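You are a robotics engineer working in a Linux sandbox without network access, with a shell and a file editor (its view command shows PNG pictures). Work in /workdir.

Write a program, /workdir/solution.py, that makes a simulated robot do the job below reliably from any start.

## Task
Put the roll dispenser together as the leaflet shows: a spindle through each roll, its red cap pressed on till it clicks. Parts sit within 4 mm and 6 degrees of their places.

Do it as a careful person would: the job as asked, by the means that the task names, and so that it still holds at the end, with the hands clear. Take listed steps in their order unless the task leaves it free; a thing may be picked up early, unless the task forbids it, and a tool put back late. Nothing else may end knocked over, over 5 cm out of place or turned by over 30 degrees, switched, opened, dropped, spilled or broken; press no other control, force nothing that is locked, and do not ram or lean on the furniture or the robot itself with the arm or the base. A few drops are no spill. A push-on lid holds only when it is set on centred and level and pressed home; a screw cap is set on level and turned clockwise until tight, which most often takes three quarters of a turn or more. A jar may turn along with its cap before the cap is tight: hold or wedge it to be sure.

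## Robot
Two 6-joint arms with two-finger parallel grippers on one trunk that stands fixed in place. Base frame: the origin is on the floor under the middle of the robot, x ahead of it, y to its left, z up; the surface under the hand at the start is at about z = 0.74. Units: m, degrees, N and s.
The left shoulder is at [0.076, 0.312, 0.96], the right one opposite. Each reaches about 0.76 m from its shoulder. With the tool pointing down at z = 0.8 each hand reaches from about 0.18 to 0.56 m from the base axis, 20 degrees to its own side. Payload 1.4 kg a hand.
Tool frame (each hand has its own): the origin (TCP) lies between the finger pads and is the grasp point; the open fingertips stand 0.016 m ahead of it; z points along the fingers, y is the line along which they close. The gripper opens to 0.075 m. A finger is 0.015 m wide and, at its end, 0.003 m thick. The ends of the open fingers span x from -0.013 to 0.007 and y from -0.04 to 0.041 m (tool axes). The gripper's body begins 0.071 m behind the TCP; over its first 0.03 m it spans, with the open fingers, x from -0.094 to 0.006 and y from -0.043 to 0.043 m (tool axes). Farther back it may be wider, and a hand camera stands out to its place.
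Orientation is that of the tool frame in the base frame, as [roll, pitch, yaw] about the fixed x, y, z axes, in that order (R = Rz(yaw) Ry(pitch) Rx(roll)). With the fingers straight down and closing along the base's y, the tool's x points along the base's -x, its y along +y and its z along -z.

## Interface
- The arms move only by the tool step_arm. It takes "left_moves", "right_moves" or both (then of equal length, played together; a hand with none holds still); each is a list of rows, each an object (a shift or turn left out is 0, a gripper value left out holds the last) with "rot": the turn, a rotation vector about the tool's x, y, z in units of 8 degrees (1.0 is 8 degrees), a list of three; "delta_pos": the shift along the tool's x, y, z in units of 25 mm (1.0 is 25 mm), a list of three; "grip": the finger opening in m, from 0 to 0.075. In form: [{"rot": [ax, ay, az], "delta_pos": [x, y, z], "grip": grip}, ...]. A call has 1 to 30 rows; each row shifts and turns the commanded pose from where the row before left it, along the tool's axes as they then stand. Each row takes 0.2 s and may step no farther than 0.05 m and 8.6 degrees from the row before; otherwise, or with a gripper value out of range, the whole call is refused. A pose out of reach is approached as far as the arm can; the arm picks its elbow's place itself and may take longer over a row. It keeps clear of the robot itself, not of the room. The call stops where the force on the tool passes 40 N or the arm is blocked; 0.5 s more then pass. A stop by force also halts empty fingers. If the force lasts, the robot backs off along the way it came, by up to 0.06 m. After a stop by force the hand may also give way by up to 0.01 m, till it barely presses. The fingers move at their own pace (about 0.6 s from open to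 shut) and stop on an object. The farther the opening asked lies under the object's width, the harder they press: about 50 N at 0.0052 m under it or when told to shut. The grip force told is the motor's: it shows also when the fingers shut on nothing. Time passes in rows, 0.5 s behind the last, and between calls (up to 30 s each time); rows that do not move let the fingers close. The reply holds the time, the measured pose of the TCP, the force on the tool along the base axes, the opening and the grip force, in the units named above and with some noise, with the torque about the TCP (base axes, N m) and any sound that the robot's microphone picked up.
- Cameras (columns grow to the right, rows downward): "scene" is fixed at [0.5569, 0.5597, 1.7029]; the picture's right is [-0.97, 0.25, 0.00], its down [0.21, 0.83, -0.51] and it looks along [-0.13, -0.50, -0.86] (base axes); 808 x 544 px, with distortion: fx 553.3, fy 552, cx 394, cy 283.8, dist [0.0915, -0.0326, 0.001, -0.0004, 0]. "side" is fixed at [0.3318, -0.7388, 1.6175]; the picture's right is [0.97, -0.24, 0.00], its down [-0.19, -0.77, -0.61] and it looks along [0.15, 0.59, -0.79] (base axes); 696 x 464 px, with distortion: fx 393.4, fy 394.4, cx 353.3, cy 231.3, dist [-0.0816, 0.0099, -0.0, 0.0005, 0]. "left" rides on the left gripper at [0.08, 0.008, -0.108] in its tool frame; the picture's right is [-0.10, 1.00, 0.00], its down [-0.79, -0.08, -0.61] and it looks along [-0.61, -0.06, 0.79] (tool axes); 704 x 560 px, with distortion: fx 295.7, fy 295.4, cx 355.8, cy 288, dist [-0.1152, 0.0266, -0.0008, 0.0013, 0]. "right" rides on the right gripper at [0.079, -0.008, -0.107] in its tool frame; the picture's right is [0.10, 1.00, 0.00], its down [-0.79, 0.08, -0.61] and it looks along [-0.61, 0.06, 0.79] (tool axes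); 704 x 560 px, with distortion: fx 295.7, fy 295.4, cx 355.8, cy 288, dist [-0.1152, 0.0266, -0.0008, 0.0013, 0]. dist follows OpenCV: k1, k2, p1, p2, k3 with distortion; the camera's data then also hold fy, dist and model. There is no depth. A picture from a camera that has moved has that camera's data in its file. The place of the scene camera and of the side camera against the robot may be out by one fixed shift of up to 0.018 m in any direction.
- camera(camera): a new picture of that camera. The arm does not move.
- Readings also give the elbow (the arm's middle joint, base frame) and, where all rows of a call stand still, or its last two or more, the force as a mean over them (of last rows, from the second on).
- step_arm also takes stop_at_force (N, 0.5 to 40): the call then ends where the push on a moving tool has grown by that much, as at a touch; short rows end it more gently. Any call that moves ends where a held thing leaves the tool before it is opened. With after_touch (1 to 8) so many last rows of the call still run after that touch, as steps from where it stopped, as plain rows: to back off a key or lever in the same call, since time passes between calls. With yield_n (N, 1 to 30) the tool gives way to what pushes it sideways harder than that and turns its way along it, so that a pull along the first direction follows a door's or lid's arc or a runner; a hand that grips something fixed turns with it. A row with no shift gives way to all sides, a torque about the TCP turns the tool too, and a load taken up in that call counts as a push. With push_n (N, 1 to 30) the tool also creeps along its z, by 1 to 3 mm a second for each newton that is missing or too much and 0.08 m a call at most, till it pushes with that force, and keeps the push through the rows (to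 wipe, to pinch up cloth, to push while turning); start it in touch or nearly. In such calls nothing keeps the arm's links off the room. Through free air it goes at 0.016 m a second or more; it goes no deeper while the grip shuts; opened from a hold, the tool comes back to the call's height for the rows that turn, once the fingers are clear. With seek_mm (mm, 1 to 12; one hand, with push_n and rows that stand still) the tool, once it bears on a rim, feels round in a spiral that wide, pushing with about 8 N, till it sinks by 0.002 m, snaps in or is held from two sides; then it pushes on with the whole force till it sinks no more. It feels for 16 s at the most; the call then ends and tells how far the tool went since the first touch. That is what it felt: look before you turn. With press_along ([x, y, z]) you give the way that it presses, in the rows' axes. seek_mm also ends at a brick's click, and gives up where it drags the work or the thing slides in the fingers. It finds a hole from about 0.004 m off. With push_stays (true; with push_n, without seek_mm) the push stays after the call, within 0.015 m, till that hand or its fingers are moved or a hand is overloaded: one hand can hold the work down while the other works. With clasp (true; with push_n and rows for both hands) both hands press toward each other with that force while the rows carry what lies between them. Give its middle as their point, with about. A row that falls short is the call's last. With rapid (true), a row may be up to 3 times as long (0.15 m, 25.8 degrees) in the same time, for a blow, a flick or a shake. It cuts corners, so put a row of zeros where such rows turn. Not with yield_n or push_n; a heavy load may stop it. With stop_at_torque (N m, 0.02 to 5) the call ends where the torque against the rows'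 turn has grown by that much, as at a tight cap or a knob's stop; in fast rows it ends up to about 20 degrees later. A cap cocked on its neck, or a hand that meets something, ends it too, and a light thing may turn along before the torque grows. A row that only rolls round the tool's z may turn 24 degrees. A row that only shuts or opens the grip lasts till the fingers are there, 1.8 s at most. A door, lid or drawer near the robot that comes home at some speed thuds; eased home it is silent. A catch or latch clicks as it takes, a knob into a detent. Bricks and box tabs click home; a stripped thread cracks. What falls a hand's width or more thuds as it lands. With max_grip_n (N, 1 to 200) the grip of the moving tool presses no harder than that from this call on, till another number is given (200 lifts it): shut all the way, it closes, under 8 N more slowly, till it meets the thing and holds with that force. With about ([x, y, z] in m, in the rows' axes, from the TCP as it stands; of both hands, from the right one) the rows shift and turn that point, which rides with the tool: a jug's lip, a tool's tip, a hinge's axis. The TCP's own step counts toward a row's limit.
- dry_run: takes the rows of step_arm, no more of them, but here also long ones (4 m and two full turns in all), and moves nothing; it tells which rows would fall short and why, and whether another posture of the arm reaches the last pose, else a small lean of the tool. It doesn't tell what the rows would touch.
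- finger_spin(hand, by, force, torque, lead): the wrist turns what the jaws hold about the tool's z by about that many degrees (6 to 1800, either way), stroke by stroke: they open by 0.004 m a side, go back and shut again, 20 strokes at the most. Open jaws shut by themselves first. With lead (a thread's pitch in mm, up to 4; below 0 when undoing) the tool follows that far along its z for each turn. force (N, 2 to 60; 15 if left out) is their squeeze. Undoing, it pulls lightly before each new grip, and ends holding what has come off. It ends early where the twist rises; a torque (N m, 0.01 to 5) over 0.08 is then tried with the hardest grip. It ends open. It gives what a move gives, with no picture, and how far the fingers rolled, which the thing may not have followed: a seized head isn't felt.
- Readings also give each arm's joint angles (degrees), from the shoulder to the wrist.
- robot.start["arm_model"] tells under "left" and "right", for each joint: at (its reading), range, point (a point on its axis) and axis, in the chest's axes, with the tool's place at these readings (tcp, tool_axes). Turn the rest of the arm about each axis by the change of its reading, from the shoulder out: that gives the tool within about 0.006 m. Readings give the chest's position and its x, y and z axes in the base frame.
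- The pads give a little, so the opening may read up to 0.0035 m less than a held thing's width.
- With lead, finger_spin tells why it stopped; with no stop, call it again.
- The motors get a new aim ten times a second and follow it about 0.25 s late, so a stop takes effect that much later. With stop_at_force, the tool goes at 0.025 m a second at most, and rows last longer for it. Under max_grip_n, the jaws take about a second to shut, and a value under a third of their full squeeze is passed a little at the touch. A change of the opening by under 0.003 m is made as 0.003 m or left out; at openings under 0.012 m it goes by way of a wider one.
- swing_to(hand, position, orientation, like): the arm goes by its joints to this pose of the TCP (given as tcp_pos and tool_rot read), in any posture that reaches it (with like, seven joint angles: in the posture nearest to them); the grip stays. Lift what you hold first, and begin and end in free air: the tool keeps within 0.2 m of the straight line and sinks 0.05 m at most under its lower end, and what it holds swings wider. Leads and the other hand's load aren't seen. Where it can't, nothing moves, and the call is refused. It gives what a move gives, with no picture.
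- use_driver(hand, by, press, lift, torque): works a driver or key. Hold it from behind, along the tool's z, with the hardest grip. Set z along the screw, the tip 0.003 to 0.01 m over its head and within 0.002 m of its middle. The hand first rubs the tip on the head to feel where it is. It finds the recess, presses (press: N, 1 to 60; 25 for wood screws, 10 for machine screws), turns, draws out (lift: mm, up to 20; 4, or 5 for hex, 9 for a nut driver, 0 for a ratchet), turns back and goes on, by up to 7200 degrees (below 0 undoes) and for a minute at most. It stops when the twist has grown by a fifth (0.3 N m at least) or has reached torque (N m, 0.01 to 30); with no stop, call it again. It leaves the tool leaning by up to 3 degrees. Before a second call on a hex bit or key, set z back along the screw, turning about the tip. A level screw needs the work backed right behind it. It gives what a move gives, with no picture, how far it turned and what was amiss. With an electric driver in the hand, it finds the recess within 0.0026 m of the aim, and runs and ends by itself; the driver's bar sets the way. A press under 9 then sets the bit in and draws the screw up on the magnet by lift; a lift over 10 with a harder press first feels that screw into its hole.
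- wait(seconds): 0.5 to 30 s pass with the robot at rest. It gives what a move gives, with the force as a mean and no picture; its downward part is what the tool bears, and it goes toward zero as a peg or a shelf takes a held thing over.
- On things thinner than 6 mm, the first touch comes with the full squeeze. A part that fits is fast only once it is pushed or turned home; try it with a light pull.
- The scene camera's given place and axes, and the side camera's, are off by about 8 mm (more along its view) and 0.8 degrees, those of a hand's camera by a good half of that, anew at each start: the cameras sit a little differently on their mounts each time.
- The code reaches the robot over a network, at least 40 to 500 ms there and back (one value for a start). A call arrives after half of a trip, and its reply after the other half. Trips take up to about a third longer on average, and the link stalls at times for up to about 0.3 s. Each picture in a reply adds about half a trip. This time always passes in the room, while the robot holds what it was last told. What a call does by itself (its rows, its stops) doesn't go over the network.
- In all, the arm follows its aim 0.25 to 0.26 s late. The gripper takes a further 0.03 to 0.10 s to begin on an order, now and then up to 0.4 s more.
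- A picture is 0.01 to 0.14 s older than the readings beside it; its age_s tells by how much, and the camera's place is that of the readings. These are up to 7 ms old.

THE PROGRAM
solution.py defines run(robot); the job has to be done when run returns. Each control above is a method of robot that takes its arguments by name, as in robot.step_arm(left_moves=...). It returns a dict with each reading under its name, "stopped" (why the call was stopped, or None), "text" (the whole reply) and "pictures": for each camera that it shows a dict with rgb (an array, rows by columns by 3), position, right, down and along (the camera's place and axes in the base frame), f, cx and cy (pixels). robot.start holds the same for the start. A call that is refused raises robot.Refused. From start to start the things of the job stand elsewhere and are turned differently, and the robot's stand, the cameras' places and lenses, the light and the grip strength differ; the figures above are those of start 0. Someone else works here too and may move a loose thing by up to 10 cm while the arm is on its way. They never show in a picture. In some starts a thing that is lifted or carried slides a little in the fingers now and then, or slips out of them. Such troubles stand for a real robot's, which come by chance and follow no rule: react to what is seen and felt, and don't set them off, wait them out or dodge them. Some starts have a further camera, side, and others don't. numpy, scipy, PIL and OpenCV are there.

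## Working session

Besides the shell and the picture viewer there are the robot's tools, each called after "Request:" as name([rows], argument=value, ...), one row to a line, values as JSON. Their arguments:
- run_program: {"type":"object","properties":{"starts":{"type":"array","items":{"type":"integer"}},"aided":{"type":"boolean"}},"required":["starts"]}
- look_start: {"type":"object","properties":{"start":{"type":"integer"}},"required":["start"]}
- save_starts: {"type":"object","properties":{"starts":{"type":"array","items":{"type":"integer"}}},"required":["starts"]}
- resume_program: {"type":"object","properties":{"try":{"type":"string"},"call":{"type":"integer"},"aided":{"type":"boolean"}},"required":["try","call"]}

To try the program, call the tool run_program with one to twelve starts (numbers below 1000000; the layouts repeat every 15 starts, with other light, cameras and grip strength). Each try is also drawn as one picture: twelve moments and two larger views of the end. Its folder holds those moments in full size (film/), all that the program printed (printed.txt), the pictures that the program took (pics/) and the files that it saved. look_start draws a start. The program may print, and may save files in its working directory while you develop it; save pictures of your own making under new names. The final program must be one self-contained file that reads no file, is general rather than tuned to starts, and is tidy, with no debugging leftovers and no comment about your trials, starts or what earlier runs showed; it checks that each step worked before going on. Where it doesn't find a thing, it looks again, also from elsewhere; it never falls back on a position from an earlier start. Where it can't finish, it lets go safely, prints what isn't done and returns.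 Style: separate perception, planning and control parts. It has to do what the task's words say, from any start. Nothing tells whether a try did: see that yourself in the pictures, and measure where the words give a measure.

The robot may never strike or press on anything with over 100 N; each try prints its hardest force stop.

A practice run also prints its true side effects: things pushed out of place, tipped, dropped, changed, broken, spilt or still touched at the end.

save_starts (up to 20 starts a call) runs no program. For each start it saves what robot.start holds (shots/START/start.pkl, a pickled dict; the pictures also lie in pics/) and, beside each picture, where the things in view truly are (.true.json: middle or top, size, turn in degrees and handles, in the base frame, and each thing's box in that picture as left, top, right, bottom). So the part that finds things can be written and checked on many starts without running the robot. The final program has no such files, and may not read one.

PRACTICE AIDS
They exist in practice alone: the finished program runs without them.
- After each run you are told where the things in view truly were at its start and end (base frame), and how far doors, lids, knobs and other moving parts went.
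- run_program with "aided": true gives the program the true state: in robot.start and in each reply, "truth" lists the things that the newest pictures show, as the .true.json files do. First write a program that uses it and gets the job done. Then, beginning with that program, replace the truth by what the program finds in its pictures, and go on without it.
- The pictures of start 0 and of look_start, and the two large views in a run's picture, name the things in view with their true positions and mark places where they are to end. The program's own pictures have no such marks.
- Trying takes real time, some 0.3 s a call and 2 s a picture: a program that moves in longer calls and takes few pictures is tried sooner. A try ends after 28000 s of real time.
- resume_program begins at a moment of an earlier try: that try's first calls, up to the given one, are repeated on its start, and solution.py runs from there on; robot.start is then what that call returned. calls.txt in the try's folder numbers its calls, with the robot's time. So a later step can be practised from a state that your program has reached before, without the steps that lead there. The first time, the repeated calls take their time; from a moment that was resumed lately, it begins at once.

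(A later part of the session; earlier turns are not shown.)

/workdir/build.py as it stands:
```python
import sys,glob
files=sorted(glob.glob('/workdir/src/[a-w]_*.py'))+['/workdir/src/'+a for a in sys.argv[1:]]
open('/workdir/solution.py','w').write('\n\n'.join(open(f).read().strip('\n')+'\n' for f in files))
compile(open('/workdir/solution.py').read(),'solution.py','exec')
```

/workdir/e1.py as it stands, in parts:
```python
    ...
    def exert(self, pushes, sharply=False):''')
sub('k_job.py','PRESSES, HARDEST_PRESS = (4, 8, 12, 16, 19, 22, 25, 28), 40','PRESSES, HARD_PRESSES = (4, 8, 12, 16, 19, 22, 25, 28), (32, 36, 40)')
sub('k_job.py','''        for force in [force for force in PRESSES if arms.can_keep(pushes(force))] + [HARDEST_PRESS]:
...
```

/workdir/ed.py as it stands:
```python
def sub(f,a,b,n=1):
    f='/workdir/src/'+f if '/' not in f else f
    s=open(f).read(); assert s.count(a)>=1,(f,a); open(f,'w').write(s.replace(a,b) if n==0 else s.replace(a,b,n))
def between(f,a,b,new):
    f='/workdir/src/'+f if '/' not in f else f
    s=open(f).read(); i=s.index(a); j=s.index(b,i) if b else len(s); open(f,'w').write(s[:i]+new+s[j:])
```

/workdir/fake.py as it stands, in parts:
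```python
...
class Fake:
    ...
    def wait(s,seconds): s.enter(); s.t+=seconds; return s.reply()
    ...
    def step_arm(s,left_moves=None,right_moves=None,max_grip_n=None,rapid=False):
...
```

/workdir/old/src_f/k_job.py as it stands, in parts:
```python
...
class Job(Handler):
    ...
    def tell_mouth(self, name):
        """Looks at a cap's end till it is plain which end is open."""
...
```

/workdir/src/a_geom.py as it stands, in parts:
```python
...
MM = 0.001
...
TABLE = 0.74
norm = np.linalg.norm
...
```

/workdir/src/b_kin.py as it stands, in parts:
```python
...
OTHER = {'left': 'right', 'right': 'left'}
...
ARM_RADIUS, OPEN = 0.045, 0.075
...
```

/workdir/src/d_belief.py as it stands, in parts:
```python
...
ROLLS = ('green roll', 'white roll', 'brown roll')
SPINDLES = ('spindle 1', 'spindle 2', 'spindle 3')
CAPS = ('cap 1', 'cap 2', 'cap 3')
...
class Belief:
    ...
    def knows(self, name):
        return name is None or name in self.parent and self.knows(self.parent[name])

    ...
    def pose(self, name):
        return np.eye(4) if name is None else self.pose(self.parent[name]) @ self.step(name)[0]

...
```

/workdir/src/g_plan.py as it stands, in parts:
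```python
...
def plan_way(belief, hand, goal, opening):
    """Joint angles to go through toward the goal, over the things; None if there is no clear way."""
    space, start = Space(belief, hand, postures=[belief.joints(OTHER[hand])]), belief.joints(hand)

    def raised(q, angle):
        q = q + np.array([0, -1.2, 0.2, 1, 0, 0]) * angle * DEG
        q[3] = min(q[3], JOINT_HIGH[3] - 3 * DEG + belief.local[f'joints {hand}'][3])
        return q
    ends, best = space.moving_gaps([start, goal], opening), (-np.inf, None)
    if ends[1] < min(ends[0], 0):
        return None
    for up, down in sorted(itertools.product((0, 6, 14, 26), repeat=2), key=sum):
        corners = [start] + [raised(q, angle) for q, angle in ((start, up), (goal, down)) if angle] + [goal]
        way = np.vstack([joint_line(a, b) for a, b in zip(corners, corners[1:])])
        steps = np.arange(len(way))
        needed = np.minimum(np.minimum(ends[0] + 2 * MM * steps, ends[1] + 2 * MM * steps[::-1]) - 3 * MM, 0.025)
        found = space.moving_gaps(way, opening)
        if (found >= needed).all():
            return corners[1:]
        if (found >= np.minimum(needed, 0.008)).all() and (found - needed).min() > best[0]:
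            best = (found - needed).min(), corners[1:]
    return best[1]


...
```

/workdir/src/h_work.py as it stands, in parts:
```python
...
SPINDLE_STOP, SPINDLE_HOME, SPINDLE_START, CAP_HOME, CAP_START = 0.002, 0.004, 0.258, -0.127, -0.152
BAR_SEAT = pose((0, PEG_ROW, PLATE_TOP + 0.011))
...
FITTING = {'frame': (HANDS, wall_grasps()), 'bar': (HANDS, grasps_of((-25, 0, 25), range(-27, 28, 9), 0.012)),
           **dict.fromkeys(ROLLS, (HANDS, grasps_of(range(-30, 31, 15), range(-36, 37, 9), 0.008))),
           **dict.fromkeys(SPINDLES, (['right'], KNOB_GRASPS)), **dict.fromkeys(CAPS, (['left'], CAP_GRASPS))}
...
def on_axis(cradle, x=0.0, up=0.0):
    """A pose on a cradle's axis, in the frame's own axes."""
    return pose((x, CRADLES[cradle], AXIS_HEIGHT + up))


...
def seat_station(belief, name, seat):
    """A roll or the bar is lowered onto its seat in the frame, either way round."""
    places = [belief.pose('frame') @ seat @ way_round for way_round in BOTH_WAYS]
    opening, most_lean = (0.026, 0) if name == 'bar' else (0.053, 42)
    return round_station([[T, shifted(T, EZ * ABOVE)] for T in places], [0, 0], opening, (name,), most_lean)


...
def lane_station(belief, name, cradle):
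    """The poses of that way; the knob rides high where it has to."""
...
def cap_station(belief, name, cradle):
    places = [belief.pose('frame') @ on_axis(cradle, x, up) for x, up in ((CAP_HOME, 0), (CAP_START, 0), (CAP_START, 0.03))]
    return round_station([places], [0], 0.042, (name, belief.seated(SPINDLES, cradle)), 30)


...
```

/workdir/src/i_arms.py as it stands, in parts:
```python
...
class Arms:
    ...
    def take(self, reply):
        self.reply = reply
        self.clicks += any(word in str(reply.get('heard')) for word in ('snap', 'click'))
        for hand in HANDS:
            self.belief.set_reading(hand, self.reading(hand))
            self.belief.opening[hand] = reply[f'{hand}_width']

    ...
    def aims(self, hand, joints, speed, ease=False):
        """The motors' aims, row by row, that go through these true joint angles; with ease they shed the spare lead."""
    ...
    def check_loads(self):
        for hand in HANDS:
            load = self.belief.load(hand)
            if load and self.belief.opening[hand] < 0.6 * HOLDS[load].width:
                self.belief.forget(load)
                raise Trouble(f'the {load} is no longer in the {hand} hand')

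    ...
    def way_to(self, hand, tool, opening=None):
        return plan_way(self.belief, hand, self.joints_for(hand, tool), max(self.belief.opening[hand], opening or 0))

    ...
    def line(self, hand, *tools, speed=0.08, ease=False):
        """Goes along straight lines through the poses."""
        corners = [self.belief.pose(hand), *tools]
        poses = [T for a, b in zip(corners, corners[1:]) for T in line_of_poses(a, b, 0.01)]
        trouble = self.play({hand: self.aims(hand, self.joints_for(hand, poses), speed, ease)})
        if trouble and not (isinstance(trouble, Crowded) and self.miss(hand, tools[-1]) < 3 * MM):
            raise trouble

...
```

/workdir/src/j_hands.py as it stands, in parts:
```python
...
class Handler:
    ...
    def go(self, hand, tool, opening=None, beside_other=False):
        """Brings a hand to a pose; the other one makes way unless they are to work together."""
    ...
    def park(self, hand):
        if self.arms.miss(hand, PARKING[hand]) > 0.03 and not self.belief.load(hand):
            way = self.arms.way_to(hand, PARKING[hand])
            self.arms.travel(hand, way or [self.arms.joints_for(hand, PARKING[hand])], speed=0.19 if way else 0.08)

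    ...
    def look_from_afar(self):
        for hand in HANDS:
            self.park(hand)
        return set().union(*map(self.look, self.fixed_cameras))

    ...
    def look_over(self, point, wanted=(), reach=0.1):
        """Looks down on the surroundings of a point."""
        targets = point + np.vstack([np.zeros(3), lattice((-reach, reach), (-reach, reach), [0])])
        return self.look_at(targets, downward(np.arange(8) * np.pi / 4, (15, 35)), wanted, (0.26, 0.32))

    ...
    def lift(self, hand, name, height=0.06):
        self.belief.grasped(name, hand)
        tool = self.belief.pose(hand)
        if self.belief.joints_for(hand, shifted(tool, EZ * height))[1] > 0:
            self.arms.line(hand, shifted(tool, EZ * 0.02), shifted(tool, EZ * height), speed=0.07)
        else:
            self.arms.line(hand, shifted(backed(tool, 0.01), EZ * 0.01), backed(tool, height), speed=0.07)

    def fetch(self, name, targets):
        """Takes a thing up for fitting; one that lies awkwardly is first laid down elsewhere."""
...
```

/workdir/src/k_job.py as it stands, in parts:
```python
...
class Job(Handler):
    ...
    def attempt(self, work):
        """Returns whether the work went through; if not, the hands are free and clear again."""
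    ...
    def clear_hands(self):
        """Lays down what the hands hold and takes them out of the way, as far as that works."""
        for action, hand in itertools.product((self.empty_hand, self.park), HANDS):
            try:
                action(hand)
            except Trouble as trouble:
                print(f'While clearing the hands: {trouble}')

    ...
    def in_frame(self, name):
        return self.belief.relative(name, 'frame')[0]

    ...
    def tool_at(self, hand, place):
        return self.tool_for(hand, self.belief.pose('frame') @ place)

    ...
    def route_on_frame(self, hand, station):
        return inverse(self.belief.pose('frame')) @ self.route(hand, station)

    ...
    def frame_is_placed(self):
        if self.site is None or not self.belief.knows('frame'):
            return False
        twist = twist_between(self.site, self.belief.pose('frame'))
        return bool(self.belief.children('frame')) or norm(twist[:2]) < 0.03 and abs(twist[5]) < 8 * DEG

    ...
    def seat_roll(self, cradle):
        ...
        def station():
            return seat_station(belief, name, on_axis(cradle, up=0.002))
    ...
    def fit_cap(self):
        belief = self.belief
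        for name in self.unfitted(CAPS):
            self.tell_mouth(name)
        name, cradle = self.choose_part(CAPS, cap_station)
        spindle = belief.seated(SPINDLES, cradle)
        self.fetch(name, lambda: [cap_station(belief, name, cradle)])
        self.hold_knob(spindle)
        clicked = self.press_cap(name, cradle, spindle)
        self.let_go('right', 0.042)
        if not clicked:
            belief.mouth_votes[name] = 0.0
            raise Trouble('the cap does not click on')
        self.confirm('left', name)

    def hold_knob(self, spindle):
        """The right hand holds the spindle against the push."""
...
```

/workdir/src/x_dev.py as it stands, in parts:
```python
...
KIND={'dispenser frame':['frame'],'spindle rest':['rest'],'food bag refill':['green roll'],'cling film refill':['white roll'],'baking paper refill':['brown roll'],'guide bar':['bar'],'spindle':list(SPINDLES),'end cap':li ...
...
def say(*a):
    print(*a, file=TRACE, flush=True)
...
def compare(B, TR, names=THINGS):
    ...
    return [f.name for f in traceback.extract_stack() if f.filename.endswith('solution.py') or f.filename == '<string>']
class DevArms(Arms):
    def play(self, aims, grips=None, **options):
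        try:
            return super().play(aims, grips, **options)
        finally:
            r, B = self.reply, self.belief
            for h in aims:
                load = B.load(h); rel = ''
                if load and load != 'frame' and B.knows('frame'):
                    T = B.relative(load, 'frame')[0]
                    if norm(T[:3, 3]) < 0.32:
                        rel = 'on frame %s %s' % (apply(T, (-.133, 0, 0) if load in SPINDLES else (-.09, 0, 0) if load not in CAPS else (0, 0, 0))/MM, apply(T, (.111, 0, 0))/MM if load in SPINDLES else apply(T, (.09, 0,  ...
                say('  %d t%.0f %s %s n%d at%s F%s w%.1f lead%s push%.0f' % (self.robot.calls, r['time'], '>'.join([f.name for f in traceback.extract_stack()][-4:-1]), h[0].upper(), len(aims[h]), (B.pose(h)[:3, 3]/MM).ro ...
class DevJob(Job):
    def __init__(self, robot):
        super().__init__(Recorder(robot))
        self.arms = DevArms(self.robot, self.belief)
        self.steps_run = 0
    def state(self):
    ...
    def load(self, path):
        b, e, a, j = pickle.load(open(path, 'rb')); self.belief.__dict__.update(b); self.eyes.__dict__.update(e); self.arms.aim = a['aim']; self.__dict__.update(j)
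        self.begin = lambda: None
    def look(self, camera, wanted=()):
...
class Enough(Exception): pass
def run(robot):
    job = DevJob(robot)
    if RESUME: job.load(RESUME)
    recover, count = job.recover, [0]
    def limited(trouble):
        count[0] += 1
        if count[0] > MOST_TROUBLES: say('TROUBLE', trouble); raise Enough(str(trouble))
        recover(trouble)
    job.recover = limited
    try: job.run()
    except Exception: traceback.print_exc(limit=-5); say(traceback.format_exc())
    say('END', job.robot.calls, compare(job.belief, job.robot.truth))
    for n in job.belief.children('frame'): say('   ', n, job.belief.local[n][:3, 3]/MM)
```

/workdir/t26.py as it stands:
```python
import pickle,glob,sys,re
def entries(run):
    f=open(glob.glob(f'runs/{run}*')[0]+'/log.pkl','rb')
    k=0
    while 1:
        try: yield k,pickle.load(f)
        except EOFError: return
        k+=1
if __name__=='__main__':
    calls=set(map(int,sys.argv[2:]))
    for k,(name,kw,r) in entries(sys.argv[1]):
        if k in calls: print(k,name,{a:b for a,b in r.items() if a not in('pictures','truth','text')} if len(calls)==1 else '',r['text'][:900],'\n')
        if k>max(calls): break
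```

```bash
cd /workdir && sed -n 289,314p runs/015_start38/trace.txt | cut -c1-200; sed -n 318,345p runs/015_start55/trace.txt | cut -c1-200;  python3 t26.py 015_start38 284 285 | grep -i "heard\|stopped\|force\|time"
```

```text
273 LOOK left by press_cap 1.3s frame:1,-1,0/-1 green:0,-3,0/-1 white:0,-2,0/-1 brown:0,-1,0/-1 s1:0,-1,0/-1 c2:2,-1,-1/-3 c3:3,-2,0/-1
  274 t455 fit_cap>press_cap>line L n2 at[379 447 781] F[-1  0  0] w27.0 lead[ 0  0  1 -1  0  0] push0 on frame [-145.8   15.8   34.3] [57.3 -0.   0.1]  
  275 t456 settle_load>settle>line L n1 at[379 445 782] F[ 1  2 -1] w27.0 lead[ 0 -1  1 -1  0  0] push0 on frame [-144.8   15.3   34.6] [57.3  0.   0.1]  
  276 t456 settle_load>settle>line L n1 at[380 445 782] F[ 2  2 -1] w27.0 lead[ 0 -1  1 -1  0  0] push0 on frame [-144.6   16.5   34.9] [57.3  0.1 -0. ]  
  277 t457 settle_load>settle>line L n1 at[380 445 783] F[ 2  2 -1] w27.0 lead[0 0 1 0 0 0] push0 on frame [-144.1   15.9   36. ] [57.3  0.1 -0.1]  
  278 t459 press_cap>push_on>line L n5 at[381 429 782] F[ 2  1 -1] w27.0 lead[0 0 0 0 0 0] push0 on frame [-128.4   15.9   35.4] [57.3 -0.2 -0.4]  
  279 t460 press_cap>push_on>exert L n2 at[381 428 783] F[-1  6  0] w27.0 lead[ 0  0  1 -1  0  0] push4 on frame [-126.8   15.1   36.4] [57.3 -0.2  0. ]  
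  279 t460 press_cap>push_on>exert R n2 at[408 165 781] F[ 2 -3  4] w26.7 lead[ 0  0  1  0 -1  0] push4   
  280 t461 press_cap>push_on>exert L n2 at[380 426 783] F[-2  9  0] w27.0 lead[ 0 -1  1 -1  0  0] push8 on frame [-125.4   14.8   35.6] [57.3 -0.2  0.3]  
  280 t461 press_cap>push_on>exert R n2 at[408 167 782] F[ -4 -14   0] w26.7 lead[0 0 0 0 0 0] push8   
  281 t462 press_cap>push_on>exert L n2 at[381 424 783] F[-3 14 -1] w27.0 lead[ 0 -1  1 -1  0  0] push12 on frame [-123.5   14.9   35.6] [57.3 -0.4  0.6]  
  281 t462 press_cap>push_on>exert R n2 at[408 168 784] F[  3 -12   0] w26.7 lead[0 0 0 0 0 0] push12   
  282 t463 press_cap>push_on>exert L n2 at[380 422 782] F[-3 18  0] w27.0 lead[ 1  0  0 -1  1  0] push16 on frame [-121.4   14.2   35.4] [57.3 -0.5  0.8]  
  282 t463 press_cap>push_on>exert R n2 at[407 169 784] F[ -2 -24  -1] w26.7 lead[0 0 1 0 0 0] push16   
  283 t464 press_cap>push_on>exert L n2 at[380 421 782] F[-4 20 -1] w27.0 lead[ 1 -1  1 -1  1  0] push19 on frame [-120.1   13.9   35.3] [57.3 -0.6  1.1]  
  283 t464 press_cap>push_on>exert R n2 at[407 170 785] F[ -2 -25   0] w26.7 lead[-1  0  1  0  0 -1] push19   
  285 t467 press_cap>push_on>exert L n1 at[380 422 781] F[-1  2 -1] w26.7 lead[0 0 0 0 0 0] push0 on frame [-121.2   14.3   33.9] [57.3 -0.2 -0.2]  
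  285 t467 press_cap>push_on>exert R n1 at[407 174 788] F[-3 -8  2] w26.7 lead[0 0 0 0 0 0] push0   
  286 t467 press_cap>push_on>exert L n1 at[380 422 781] F[-1  1 -1] w26.7 lead[0 0 0 0 0 0] push0 on frame [-121.2   14.2   33.9] [57.3 -0.2 -0.2]  
  286 t467 press_cap>push_on>exert R n1 at[407 174 788] F[-3 -7  1] w26.7 lead[0 0 0 0 0 0] push0   
  287 t468 press_cap>let_go>grip L n1 at[379 420 782] F[-1  2  0] w41.8 lead[0 0 0 0 1 0] push0   
  288 t470 let_go>back_off>line L n5 at[378 412 846] F[ 1  0 -2] w41.8 lead[ 0 -1  0 -1  3  1] push0   
  289 t471 fit_cap>let_go>grip R n1 at[411 175 789] F[ 0 -4  2] w41.8 lead[ 0  0  0  1  0 -1] push0   
  290 t473 let_go>back_off>line R n5 at[414 147 842] F[ 2  3 -1] w41.8 lead[ 0  0 -1  3 -2  0] push0   
291 LOOK left by confirm 1.3s frame:0,-1,0/-1 green:0,-3,0/-1 white:1,-2,0/-2 brown:0,-1,0/-1 s1:0,-1,0/-1 c2:3,-1,0/-1 c3:3,-2,0/-1
==== fit_cap() after call 291 t473
  301 t496 hold_knob>close_in>line R n3 at[429 204 779] F[ 1 -1  1] w44.6 lead[ 0  1 -1  0  0  0] push0   
  302 t497 hold_knob>close_in>grip R n1 at[429 203 777] F[-3 -4  0] w26.9 lead[0 0 0 0 0 0] push0   
  303 t499 press_cap>go>travel L n7 at[424 495 815] F[-1  0  0] w26.7 lead[ 0  0  0 -1  0  0] push0 on frame [-151.5   75.4   68. ] [57.3  0.4  0.3]  
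  304 t501 fit_cap>press_cap>line L n3 at[425 496 785] F[-1 -1  1] w26.7 lead[ 0  0  0 -1  0  0] push0 on frame [-152.9   76.2   38.6] [57.3  0.4  0.3]  
305 LOOK left by press_cap 1.4s frame:2,0,0/1 green:2,0,0/0 white:2,-2,0/1 brown:2,-2,0/1 s2:2,0,1/1 s3:2,0,0/-178 c1:1,1,-1/-2 c3:1,-1,0/0
  306 t503 fit_cap>press_cap>line L n2 at[425 488 779] F[ 2  1 -1] w26.7 lead[0 0 0 0 0 0] push0 on frame [-145.4   75.8   32. ] [57.3 -0.5  0.2]  
  307 t504 settle_load>settle>line L n1 at[426 490 783] F[ 1  1 -1] w26.7 lead[0 0 0 0 0 0] push0 on frame [-147.2   76.5   35.2] [57.3 -0.3 -0.2]  
  308 t506 press_cap>push_on>line L n5 at[426 475 782] F[ 2  2 -1] w26.7 lead[0 0 1 0 0 0] push0 on frame [-132.3   77.1   34.7] [57.3  0.  -0.4]  
  309 t507 press_cap>push_on>exert L n2 at[426 469 783] F[-1  4  1] w26.7 lead[0 0 0 0 1 0] push4 on frame [-126.    76.5   36. ] [57.3  0.3  1. ]  
  309 t507 press_cap>push_on>exert R n2 at[427 204 777] F[ 4 -2  1] w26.9 lead[ 0  1 -1  0  0  0] push4   
  310 t508 press_cap>push_on>exert L n2 at[426 467 784] F[-2  6  1] w26.7 lead[ 0  0  0 -1  1  0] push8 on frame [-124.4   76.6   36.8] [57.3  0.2  1.2]  
  310 t508 press_cap>push_on>exert R n2 at[426 206 778] F[ -4 -13   0] w26.9 lead[ 0  1 -1  0  0  0] push8   
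  311 t509 press_cap>push_on>exert L n2 at[426 466 783] F[-2 10 -1] w26.7 lead[ 0  0  0 -1  1  0] push12 on frame [-122.8   76.5   36.2] [57.3  0.1  1.5]  
  311 t509 press_cap>push_on>exert R n2 at[425 208 779] F[  5 -11   0] w26.9 lead[-1  1 -1  0  0  0] push12   
  312 t510 press_cap>push_on>exert L n2 at[426 464 783] F[ 2 19  0] w26.7 lead[ 0  0 -1  0  2  0] push16 on frame [-120.8   76.8   36. ] [57.3  0.2  1.5]  
  312 t510 press_cap>push_on>exert R n2 at[424 209 780] F[  2 -18  -2] w26.9 lead[-1  1 -1  1  0  0] push16   
  313 t511 press_cap>push_on>exert L n2 at[427 462 783] F[ 2 23 -1] w26.7 lead[1 0 0 0 2 0] push19 on frame [-119.4   77.3   36. ] [57.3  0.3  1.7]  
  313 t511 press_cap>push_on>exert R n2 at[423 210 782] F[  1 -20   1] w26.9 lead[-1  1 -1  1  0  0] push19   
  315 t514 press_cap>push_on>exert L n1 at[427 464 783] F[-1  1 -1] w26.7 lead[0 0 0 0 0 0] push0 on frame [-121.2   77.8   35.2] [57.3 -0.7  0.3]  
  315 t514 press_cap>push_on>exert R n1 at[424 203 784] F[ 0 -5  1] w26.9 lead[0 0 0 0 0 0] push0   
  316 t514 press_cap>push_on>exert L n1 at[427 464 782] F[-1  0  0] w26.7 lead[0 0 0 0 0 0] push0 on frame [-121.4   77.7   35.1] [57.3 -0.7  0.3]  
  316 t514 press_cap>push_on>exert R n1 at[424 203 784] F[-1 -4  2] w26.9 lead[0 0 0 0 0 0] push0   
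  317 t516 press_cap>let_go>grip L n1 at[427 460 784] F[-2  1  0] w41.6 lead[ 0  0  0 -1  1  0] push0   
  318 t517 let_go>back_off>line L n5 at[425 467 847] F[ 0  0 -1] w41.6 lead[ 0 -1  0 -1  2  0] push0   
  319 t518 fit_cap>let_go>grip R n1 at[421 210 785] F[-3 -4  1] w41.9 lead[ 0  0  0  1 -2  0] push0   
  320 t520 let_go>back_off>line R n5 at[414 177 833] F[ 3  3 -1] w41.9 lead[ 0 -1  0  3 -3  1] push0   
321 LOOK left by confirm 1.2s frame:3,0,0/1 green:3,0,0/1 white:2,-1,0/1 brown:3,-2,0/1 s2:3,0,1/1 c1:1,1,0/-1 c3:0,-1,0/1
==== fit_cap() after call 321 t520
284 step_arm  time: 465.0
left_wrist_force: [1.7, 3.2, 1.8]
left_finger_force: 51.4
right_wrist_force: [-2.0, -5.9, 0.3]
right_finger_force: 51.5
heard: snap
stopped in row  
285 wait  time: 466.6
left_wrist_force: [-0.7, 1.6, -1.3]
left_mean force: [-1.23, 1.38, -0.99]
left_finger_force: 50.7
right_wrist_force: [-3.3, -7.5, 2.0]
right_mean force: [-3.48, -6.98, 1.21]
right_finger_force: 51.1
```

```bash
cd /workdir && cat src/c_shape.py; sed -n '/^def levelled/,/^$/p;/^def heading/,/^$/p;/^def spread/,/^$/p;/^def flat_pose/,/^$/p;/^def spun/,/^$/p;/^def nudged/,/^$/p' src/a_geom.py; cat > t44.py <<'EOF'
from t26 import *
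for k,(name,kw,r) in entries('015_start42'):
    if k==369:
        for t in r['truth']:
            if t['name'] in('guide bar','end cap'): print(t)
        break
EOF
python3 t44.py
```

```text
# ======================================================================================
# Shapes of the parts and of the gripper (drawn in mm)
# ======================================================================================
PALE, GREY, STEEL, DARK, RED, GREEN, BROWN, BLUE = range(8)
Outline = namedtuple('Outline', 'point tangent outward colour')


class Shape:
    """Convex pieces (for hiding and for clearance) and the edges that a camera can see."""

    def __init__(self, spacing=3.0):
        self.spacing = spacing * MM
        self.corners, self.creases, self.tubes, self.patches = [], [], [], []

    def bulk(self, corners):
        """A convex piece whose edges are not looked for."""
        self.corners.append(np.array(corners, float) * MM)
        return self

    def hull(self, corners, colour):
        """A convex piece with sharp edges."""
        corners = self.bulk(corners).corners[-1]
        planes = self.planes_of(corners)
        touches = np.abs(corners @ planes[:, :3].T + planes[:, 3]) < 1e-7
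        for i, j in itertools.combinations(range(len(corners)), 2):
            normals = planes[touches[i] & touches[j], :3]
            if len(normals) == 2 and normals[0] @ normals[1] < 0.9:
                for point in self.along(corners[i], corners[j]):
                    self.creases.append((point, unit(corners[j] - corners[i]), *normals, np.zeros(3), colour, True))
        return self

    def prism(self, xs, section, colour):
        return self.hull([(x, y, z) for x in xs for y, z in section], colour)

    def turned(self, profile, T=np.eye(4)):
        """A round piece about T's x axis: (x, radius, colour from there on), outside to the left of the line."""
        colours = [entry[2] for entry in profile]
        profile = np.array([entry[:2] for entry in profile], float) * MM
        steps = unit(np.diff(profile, axis=0))
        normals = np.c_[-steps[:, 1], steps[:, 0]]
        origin, axis = T[:3, 3], T[:3, 0]

        def spokes(count):
            angles = np.arange(count) * 2 * np.pi / count
            return np.outer(np.cos(angles), T[:3, 1]) + np.outer(np.sin(angles), T[:3, 2])
        for k, (x, r) in enumerate(profile[1:-1]):
            colour, away = colours[k + 1], np.zeros(3)
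            if normals[k] @ normals[k + 1] > 0.999:
                colour, away = (colours[k], axis) if colour == GREY else (colour, -axis)
            for spoke in spokes(20 if r < 7 * MM and colour != STEEL else 36):
                before, after = normals[k:k + 2] @ [axis, spoke]
                point = origin + x * axis + r * spoke
                self.creases.append((point, np.cross(axis, spoke), before, after, away, colour, False))
        for (x0, r0), (x1, r1), colour in zip(profile, profile[1:], colours):
            if r0 == r1 and x1 > x0:
                self.tubes.append((self.along(origin + x0 * axis, origin + x1 * axis), axis, r0, colour))
        widest = profile[profile[:, 1] == profile[:, 1].max()][[0, -1]]
        return self.bulk(np.vstack([origin + x * axis + r * spokes(12) for x, r in widest]) / MM)

    def patch(self, xs, ys, zs, colour):
        """Points inside the thing that show this colour from all sides."""
        self.patches.append((lattice(xs, ys, zs) * MM, colour))
        return self

    def along(self, a, b):
        count = max(1, int(norm(b - a) / self.spacing + 0.37))
        return a + np.outer((np.arange(count) + 0.5) / count, b - a)

    @staticmethod
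    def planes_of(corners):
        planes = ConvexHull(corners).equations
        return planes[np.unique(planes.round(6) + 0.0, axis=0, return_index=True)[1]]

    def done(self):
        """Packs the pieces into one array and drops the edges where two of them join."""
        planes = [self.planes_of(corners) for corners in self.corners]
        self.planes = np.array([np.resize(p, (max(map(len, planes)), 4)) for p in planes])
        self.low, self.high = np.vstack(self.corners).min(0), np.vstack(self.corners).max(0)
        if self.creases:
            point, tangent, n1, n2, away, colour, may_join = (np.array(c) for c in zip(*self.creases))
            apart = 0.3 * MM * unit(n1 - n2)
            keep = ~may_join | (np.minimum(self.distance(point + apart), self.distance(point - apart)) > -0.05 * MM)
            self.creases = [c[keep] for c in (point, tangent, n1, n2, away, colour)]
        return self

    def skin(self, spacing):
        """Points on the pieces' faces, about this far apart."""
        points = []
        for corners in self.corners:
            for face in corners[ConvexHull(corners).simplices]:
                count = int(norm(face - np.roll(face, 1, 0), axis=1).max() / spacing * 1.5) + 2
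                shares = lattice(*[np.linspace(0, 1, count)] * 2)
                shares = shares[shares.sum(1) < 1.001]
                points.append(face[0] + shares @ (face[1:] - face[0]))
        points = np.vstack(self.corners + points)
        first = np.unique(np.round(points / spacing), axis=0, return_index=True)[1]
        return np.unique(np.vstack(self.corners + [points[first]]), axis=0)

    def distance(self, points):
        """Distance of points from the nearest piece (never too large; below zero inside)."""
        flat = self.planes.reshape(-1, 4)
        heights = flat[:, :3] @ points.T + flat[:, 3:]
        return heights.reshape(*self.planes.shape[:2], len(points)).max(1).min(0)

    def hides(self, points, eye, grown=-0.3 * MM):
        """Which points lie behind a piece as seen from the eye."""
        rays = eye - points
        cuts = (np.array([self.low - 3 * MM, self.high + 3 * MM])[:, None] - points) / np.where(rays == 0, 1e-9, rays)
        hidden = np.maximum(cuts.min(0).max(1), 0) < np.minimum(cuts.max(0).min(1), 1)
        flat = self.planes.reshape(-1, 4)
        size = (hidden.sum(), *self.planes.shape[:2])
        height = (points[hidden] @ flat[:, :3].T + flat[:, 3] - grown).reshape(size)
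        slope = (rays[hidden] @ flat[:, :3].T).reshape(size)
        cut = -height / np.where(np.abs(slope) < 1e-9, 1e-9, slope)
        enter = np.where(slope <= -1e-9, cut, 0).max(2)
        leave = np.where(slope > -1e-9, cut, 1).min(2)
        hidden[hidden] = (np.maximum(enter, 0) < leave).any(1)
        return hidden

    def outline(self, eye):
        """The edge points that show from the eye; outward leads off their colour, and is zero for mere folds."""
        point, tangent, n1, n2, away, colour = self.creases
        view = unit(eye - point)
        facing = np.sort(np.c_[(view * n1).sum(1), (view * n2).sum(1)])
        rim = facing[:, 0] < 0
        seen = np.where(rim, facing[:, 1] > 0.05, (facing[:, 0] > 0.1) & (colour != DARK) & (colour != STEEL))
        parts = [(point[seen], tangent[seen], (unit(n1 + n2) * rim[:, None] + away)[seen], colour[seen])]
        for centres, axis, radius, colour in self.tubes:
            toward = eye - centres[0] - axis * (axis @ (eye - centres[0]))
            ratio = radius / norm(toward)
            for sign in (1, -1) if ratio < 0.9 else ():
                out = ratio * unit(toward) + sign * np.sqrt(1 - ratio ** 2) * np.cross(axis, unit(toward))
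                same = np.ones((len(centres), 1))
                parts.append((centres + radius * out, same * axis, same * out, np.full(len(centres), colour)))
        edges = Outline(*(np.concatenate(c) for c in zip(*parts)))
        return subset(edges, ~self.hides(edges.point, eye))


def subset(edges, keep):
    return Outline(*(column[keep] for column in edges))


class Assembly:
    """A shape with the parts that sit on it, given as (shape, pose)."""

    def __init__(self, base, parts):
        self.parts, self.patches, self.corners = [(base, np.eye(4)), *parts], base.patches, base.corners

    def outline(self, eye):
        outlines = []
        for part in self.parts:
            shape, T = part
            point, tangent, outward, colour = shape.outline(apply(inverse(T), eye))
            edges = Outline(apply(T, point), tangent @ T[:3, :3].T, outward @ T[:3, :3].T, colour)
            for other, back in [(other[0], inverse(other[1])) for other in self.parts if other is not part]:
                edges = subset(edges, ~other.hides(apply(back, edges.point), apply(back, eye), 0.0))
            outlines.append(edges)
        return Outline(*map(np.concatenate, zip(*outlines)))


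UPRIGHT = turn(EY * -np.pi / 2)
CRADLES = (0.076, 0.016, -0.044)
AXIS_HEIGHT, WALL, PLATE_TOP, PEG_ROW = 0.0355, 0.113, 0.013, -0.089
REST_SLOTS = [pose((0.011, y, 0.021)) for y in (-0.06, 0.0, 0.06)]
SPINDLE_HALF, KNOB_FACE, CAP_HALF = 0.133, 0.111, 0.012


def frame_shape():
    """Origin under the plate's middle, x toward the knobs, y away from the pegs."""
    shape = Shape(4.0).hull(lattice((-113, 113), (-104, 104), (0, 13)), GREY)
    ends = [-74] + [y / MM + d for y in CRADLES[::-1] for d in (-7.5, 7.5)] + [104]
    for side in (1, -1):
        xs = (side * 105, side * 113)
        shape.hull(lattice(xs, (-74, 104), (13, 28.4)), GREY)
        for a, b in zip(ends[::2], ends[1::2]):
            shape.prism(xs, [(a, 28.4), (b, 28.4), (b, 54), (b - 4, 58), (a + 4, 58), (a, 54)], GREY)
        peg = pose((side * 0.09, PEG_ROW, 0), UPRIGHT)
        shape.turned([(13, 4, GREY), (28, 4, GREY), (31, 2.3, GREY), (31, 0, GREY)], peg)
        for y in CRADLES:
            rail = [(y / MM + side * d, z) for d, z in [(9.5, 13), (20, 24.1), (24.1, 24.1), (13, 13)]]
            shape.prism((-80, 80), rail, GREY)
    shape.patch((-107, 0, 107), range(-60, 101, 32), [12], PALE)
    return shape.patch(range(-99, 100, 33), [-95], [12], PALE).done()


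def roll_shape(colour):
    """A card core, and a pale label with two green stripes round the middle."""
    wrapper = GREY if colour == PALE else colour
    label = [(-25.3, 22, GREY), (-23, 22, GREEN), (-20, 22, GREY), (20, 22, GREEN), (23, 22, GREY), (25.3, 22, wrapper)]
    profile = [(-70, 12, BROWN), (-100, 12, BROWN), (-100, 22, wrapper), *(label[1:-1] if colour == PALE else label),
               (100, 22, wrapper), (100, 12, BROWN), (70, 12, BROWN)]
    return Shape().turned(profile).patch((-92, -65, -38, 38, 65, 92), (-14, 14), [0], colour).done()


def with_spindle(shape, T):
    """x points from the tip to the knob."""
    shaft = [(-133, 0), (-133, 3.1), (-128.4, 6), (111, 6)]
    knob = [(111, 6), (111, 12.6), (112, 13.6), (132, 13.6), (133, 12.6), (133, 0)]
    return shape.turned([(x, r, STEEL) for x, r in shaft], T).turned([(x, r, DARK) for x, r in knob], T)


def spindle_shape():
    shape = with_spindle(Shape(), np.eye(4))
    return shape.patch(range(-125, 101, 25), [0], [0], GREY).patch((117, 127), (-7, 7), [0], DARK).done()


def cap_shape():
    """x points out of the bore."""
    profile = [(-12, 0), (-12, 12), (-10.2, 13.8), (12, 13.8), (12, 0)]
    return Shape().turned([(x, r, RED) for x, r in profile]).patch((-8, 8), (-9, 0, 9), [0], RED).done()


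def bar_shape():
    shape = Shape(4.0).hull(lattice((-110, 110), (-10, 10), (-11, 11)), GREY)
    for x, side in itertools.product((-0.09, 0.09), (1, -1)):
        hole = pose((x, 0, 0), turn(EY * side * np.pi / 2))
        shape.turned([(11, 6, GREY), (11, 5, GREY), (6, 5, GREY)], hole).corners.pop()
    return shape.patch(range(-105, 106, 30), (-5, 5), [0], GREY).done()


@functools.lru_cache(maxsize=None)
def rest_shape(loaded=False):
    """Origin under the board's middle; the spindles lie along x, in three pairs of V blocks."""
    shape = Shape(4.0).hull(lattice((-100, 100), (-80, 80), (0, 5)), BROWN)
    for x, y, side in itertools.product((-80, 80), (-60, 0, 60), (1, -1)):
        section = [(2, 5), (2, 15), (12, 24), (16, 22), (16, 5)]
        shape.bulk([(x + dx, y + side * dy, z) for dx in (-6, 6) for dy, z in section])
    shape.patch(range(-90, 91, 45), (-75, -30, 30, 75), [5], BROWN)
    if loaded:
        for slot in REST_SLOTS:
            with_spindle(shape, slot)
        shape.patch((128, 138), (-60, 0, 60), [21], DARK).patch(range(-110, 111, 55), (-60, 0, 60), [21], GREY)
    return shape.done()


def leaflet_shape():
    """Origin under the middle of the sheet's lower edge, y to the back."""
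    shape = Shape(8.0).prism((-210, 210), [(0, 0), (1, 0), (151, 265), (150, 265)], PALE)
    shape.bulk([(x, y, z) for x in (-205, 205) for y, z in [(10, 0), (193, 0), (128, 212)]])
    shape.patch(range(-200, 201, 50), [4], [7], PALE).patch((-203, 203), [45], [80], PALE)
    return shape.patch(range(-200, 201, 50), [-12], [0], BLUE).patch((-222, 222), [0], [0], BLUE).done()


@functools.lru_cache(maxsize=None)
def mount_shape():
    """The robot's platform, with its pole and the arms' feet, in the base frame."""
    shape = Shape().bulk(lattice((-80, 170), (-440, 440), (800, 860)))
    for x, y, top in ((60, 300, 1000), (60, -300, 1000), (-25, 0, 1700)):
        shape.bulk(lattice((x - 38, x + 38), (y - 38, y + 38), (860, top)))
    return shape.done()


FINGER_FRONT = [(6.1, 23.0, -48), (6.1, 14.6, -28), (5.3, 7.6, -9), (6, 4.9, 4), (6, 2.7, 16), (6, 0, 16)]
FINGER_BACK = [(-5.4, 0, 16), (-21.8, 0.15, -3), (-40.5, 1.6, -23)]


@functools.lru_cache(maxsize=None)
def gripper_shape(opening):
    """The hand in the tool frame with its camera as the last piece; opening in whole mm."""
    sections = [(16, -6, 2.7), (-9, -28, 7.6), (-30, -48, 15.5), (-50, -92, 24), (-72, -94, 24)]
    shape = Shape()
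    for side, pair in itertools.product((1, -1), zip(sections, sections[1:])):
        shape.bulk([(x, side * (opening / 2 + y), z) for z, back, thick in pair for x in (back, 6) for y in (0, thick)])
    shape.bulk(lattice((-94, 8), (-45, 45), (-101, -72))).bulk(lattice((-10, 8), (-45, 45), (-72, -63)))
    shape.bulk([(-44 + 34 * np.cos(a), 34 * np.sin(a), z) for a in np.arange(8) * np.pi / 4 for z in (-101, -170)])
    return shape.bulk([*lattice([-12], (-6, 6), (-138, -120)), *lattice((66, 104), (-24, 24), (-138, -94))]).done()


class FingerEdges:
    """The fingers' silhouette, which shows a hand's camera where it sits on the hand."""

    def __init__(self, opening):
        line = np.array(FINGER_FRONT + FINGER_BACK) * MM + EY * opening / 2
        pairs = [(a * (1, side, 1), b * (1, side, 1), side) for side in (1, -1) for a, b in zip(line, line[1:])]
        self.parts = [(p, unit(b - a), side) for a, b, side in pairs for p in Shape(2.0).along(a, b)]

    def outline(self, eye):
        point, tangent, side = (np.array(c) for c in zip(*self.parts))
        outward = unit(np.cross(tangent, eye - point)) * side[:, None]
        return Outline(point, tangent, outward, np.full(len(point), DARK))


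def spun(vector):
    return pose(R=turn(vector))

def flat_pose(x, y, z, yaw):
    """One pose, or a stack of poses, turned about z alone."""
    x, y, z, yaw = np.broadcast_arrays(x, y, z, yaw)
    T = np.tile(np.eye(4), (*x.shape, 1, 1))
    T[..., :3, 3] = np.stack([x, y, z], -1)
    T[..., 0, :2], T[..., 1, :2] = np.stack([np.cos(yaw), -np.sin(yaw)], -1), np.stack([np.sin(yaw), np.cos(yaw)], -1)
    return T

def nudged(T, twist):
    """T shifted by twist[:3] and turned about its own origin by twist[3:] (outer axes)."""
    return pose(T[:3, 3] + twist[:3], turn(twist[3:]) @ T[:3, :3])

def spread(shift, angle):
    """Covariance of a twist from standard deviations in mm and degrees (one or three of each)."""
    return np.diag(np.r_[np.ones(3) * shift * MM, np.ones(3) * angle * DEG] ** 2)

def heading(T):
    return np.arctan2(T[1, 0], T[0, 0])

def levelled(T):
    """A round thing's pose, rolled about its x axis till its y axis is level."""
    across = np.cross(EZ, T[:3, 0])
    if norm(across) < 0.05:
        return T
    return pose(T[:3, 3], np.c_[T[:3, 0], unit(across), np.cross(T[:3, 0], unit(across))])

{'name': 'guide bar', 'centre': [0.559, -0.274, 0.767], 'size': [0.22, 0.02, 0.022], 'yaw': 77.0, 'tilt': 66, 'foot_top_z': [0.74, 0.794]}
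{'name': 'end cap', 'centre': [0.52, 0.232, 0.776], 'size': [0.028, 0.028, 0.024], 'yaw': 14.0, 'tilt': 90, 'foot_top_z': [0.759, 0.793]}
{'name': 'end cap', 'centre': [0.461, 0.217, 0.776], 'size': [0.028, 0.028, 0.024], 'yaw': 14.0, 'tilt': 90, 'foot_top_z': [0.758, 0.794]}
{'name': 'end cap', 'centre': [0.403, 0.202, 0.776], 'size': [0.028, 0.028, 0.024], 'yaw': 14.0, 'tilt': 90, 'foot_top_z': [0.759, 0.792]}
```

```bash
cd /workdir && cat > e2.py <<'EOF'
from ed import *
sub('k_job.py','''        self.fetch(name, lambda: [cap_station(belief, name, cradle)])
        self.hold_knob(spindle)''','''        self.fetch(name, lambda: [cap_station(belief, name, cradle)])
        if self.in_frame(name)[0, 3] > CAP_START:
            self.go('left', self.tool_at('left', self.route_on_frame('left', cap_station(belief, name, cradle))[-1]))
        self.hold_knob(spindle)''')
sub('g_plan.py','itertools.product((0, 6, 14, 26), repeat=2)','itertools.product((0, 3, 6, 10, 16, 26), repeat=2)')
sub('x_dev.py','''class DevArms(Arms):
    def play(self, aims, grips=None, **options):
        try:
''','''class DevArms(Arms):
    drop = None   # rows of carrying left till the load is let fall
    def play(self, aims, grips=None, **options):
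        try:
            hand = next(iter(aims)); load = self.belief.load(hand)
            if self.drop is not None and load and load != 'frame' and len(aims) == 1 and not grips and not norm(self.push[hand].force):
                own = aims[hand]
                if self.drop >= len(own): self.drop -= len(own)
                else:
                    k = self.drop; self.drop = None
                    if k > 27: super().play({hand: own[:k - 5]}); own = own[k - 5:]; k = 5
                    rows = self.rows(hand, own[:k + 2]); rows[k]['grip'] = min(OPEN, self.belief.opening[hand] + 0.016)
                    self.take(self.robot.step_arm(**{hand + '_moves': rows})); self.aim[hand] = self.belief.read_joints[hand]
                    self.take(self.robot.wait(seconds=0.5))
                    say('DROP', load, 'at', (self.belief.pose(load)[:3, 3] / MM).round())
                    self.belief.opening[hand] = 0.0
                    self.check_loads()
''')
open('src/y_drop.py','w').write('''
def run(robot):
    job = DevJob(robot); B = job.belief
    rng = np.random.default_rng(int(abs(robot.start['left_tcp_pos'][0] * 1e4) + robot.start['pictures']['scene']['f'] * 10))
    job.attempt(job.begin)
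    for _ in range(6):
        if not job.frame_is_placed(): job.attempt(job.place_frame)
    def carry(name, station, last=None):
        hand = job.take(name, *FITTING[name], lambda: [station()])
        if not hand: say('no grasp', name); return
        job.lift(hand, name)
        route = job.route_on_frame(hand, station())
        tool = job.tool_at(hand, route[-1])
        if norm(B.pose(OTHER[hand])[:2, 3] - tool[:2, 3]) < 0.33: job.park(OTHER[hand])
        way = job.arms.way_to(hand, tool)
        n = len(job.arms.aims(hand, way, 0.19)) if way else 0
        job.arms.drop = int(rng.integers(0, n + 2))
        job.go(hand, tool)
        job.arms.line(hand, job.tool_at(hand, route[-2]), job.tool_at(hand, route[0]), speed=0.05)
    def trial(name, station):
        if not B.knows(name) or not B.knows('frame'): return
        try: carry(name, station)
        except Trouble as t:
            say('TROUBLE', t); job.arms.drop = None
            job.clear_hands()
            for c in job.fixed_cameras: job.look(c)
            for t in job.robot.truth or []:
                if name in KIND.get(t['name'], []): say('TRUE', name, t['centre'], t['yaw'], t.get('tilt'))
            if name in B.lost_at and not B.knows(name):
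                try: job.look_over(np.r_[B.lost_at[name][:2], TABLE], [name])
                except Trouble: pass
            say('FOUND', name, B.knows(name))
    for k, name in enumerate(ROLLS):
        if rng.random() < 0.75: trial(name, lambda: seat_station(B, name, on_axis(k, up=0.002)))
        if B.knows(name): job.attempt(lambda: job.seat_roll(k))
    for k, name in enumerate(SPINDLES):
        trial(name, lambda: lane_station(B, name, k))
    for k, name in enumerate(CAPS):
        job.tell_mouth(name)
        trial(name, lambda: cap_station(B, name, k))
    for _ in range(2):
        trial('bar', lambda: seat_station(B, 'bar', BAR_SEAT))
    job.look_from_afar()
    say('END', job.robot.calls, compare(job.belief, job.robot.truth))
''')
EOF
python3 e2.py && python3 build.py x_dev.py y_drop.py
```

```text
(no output)
```

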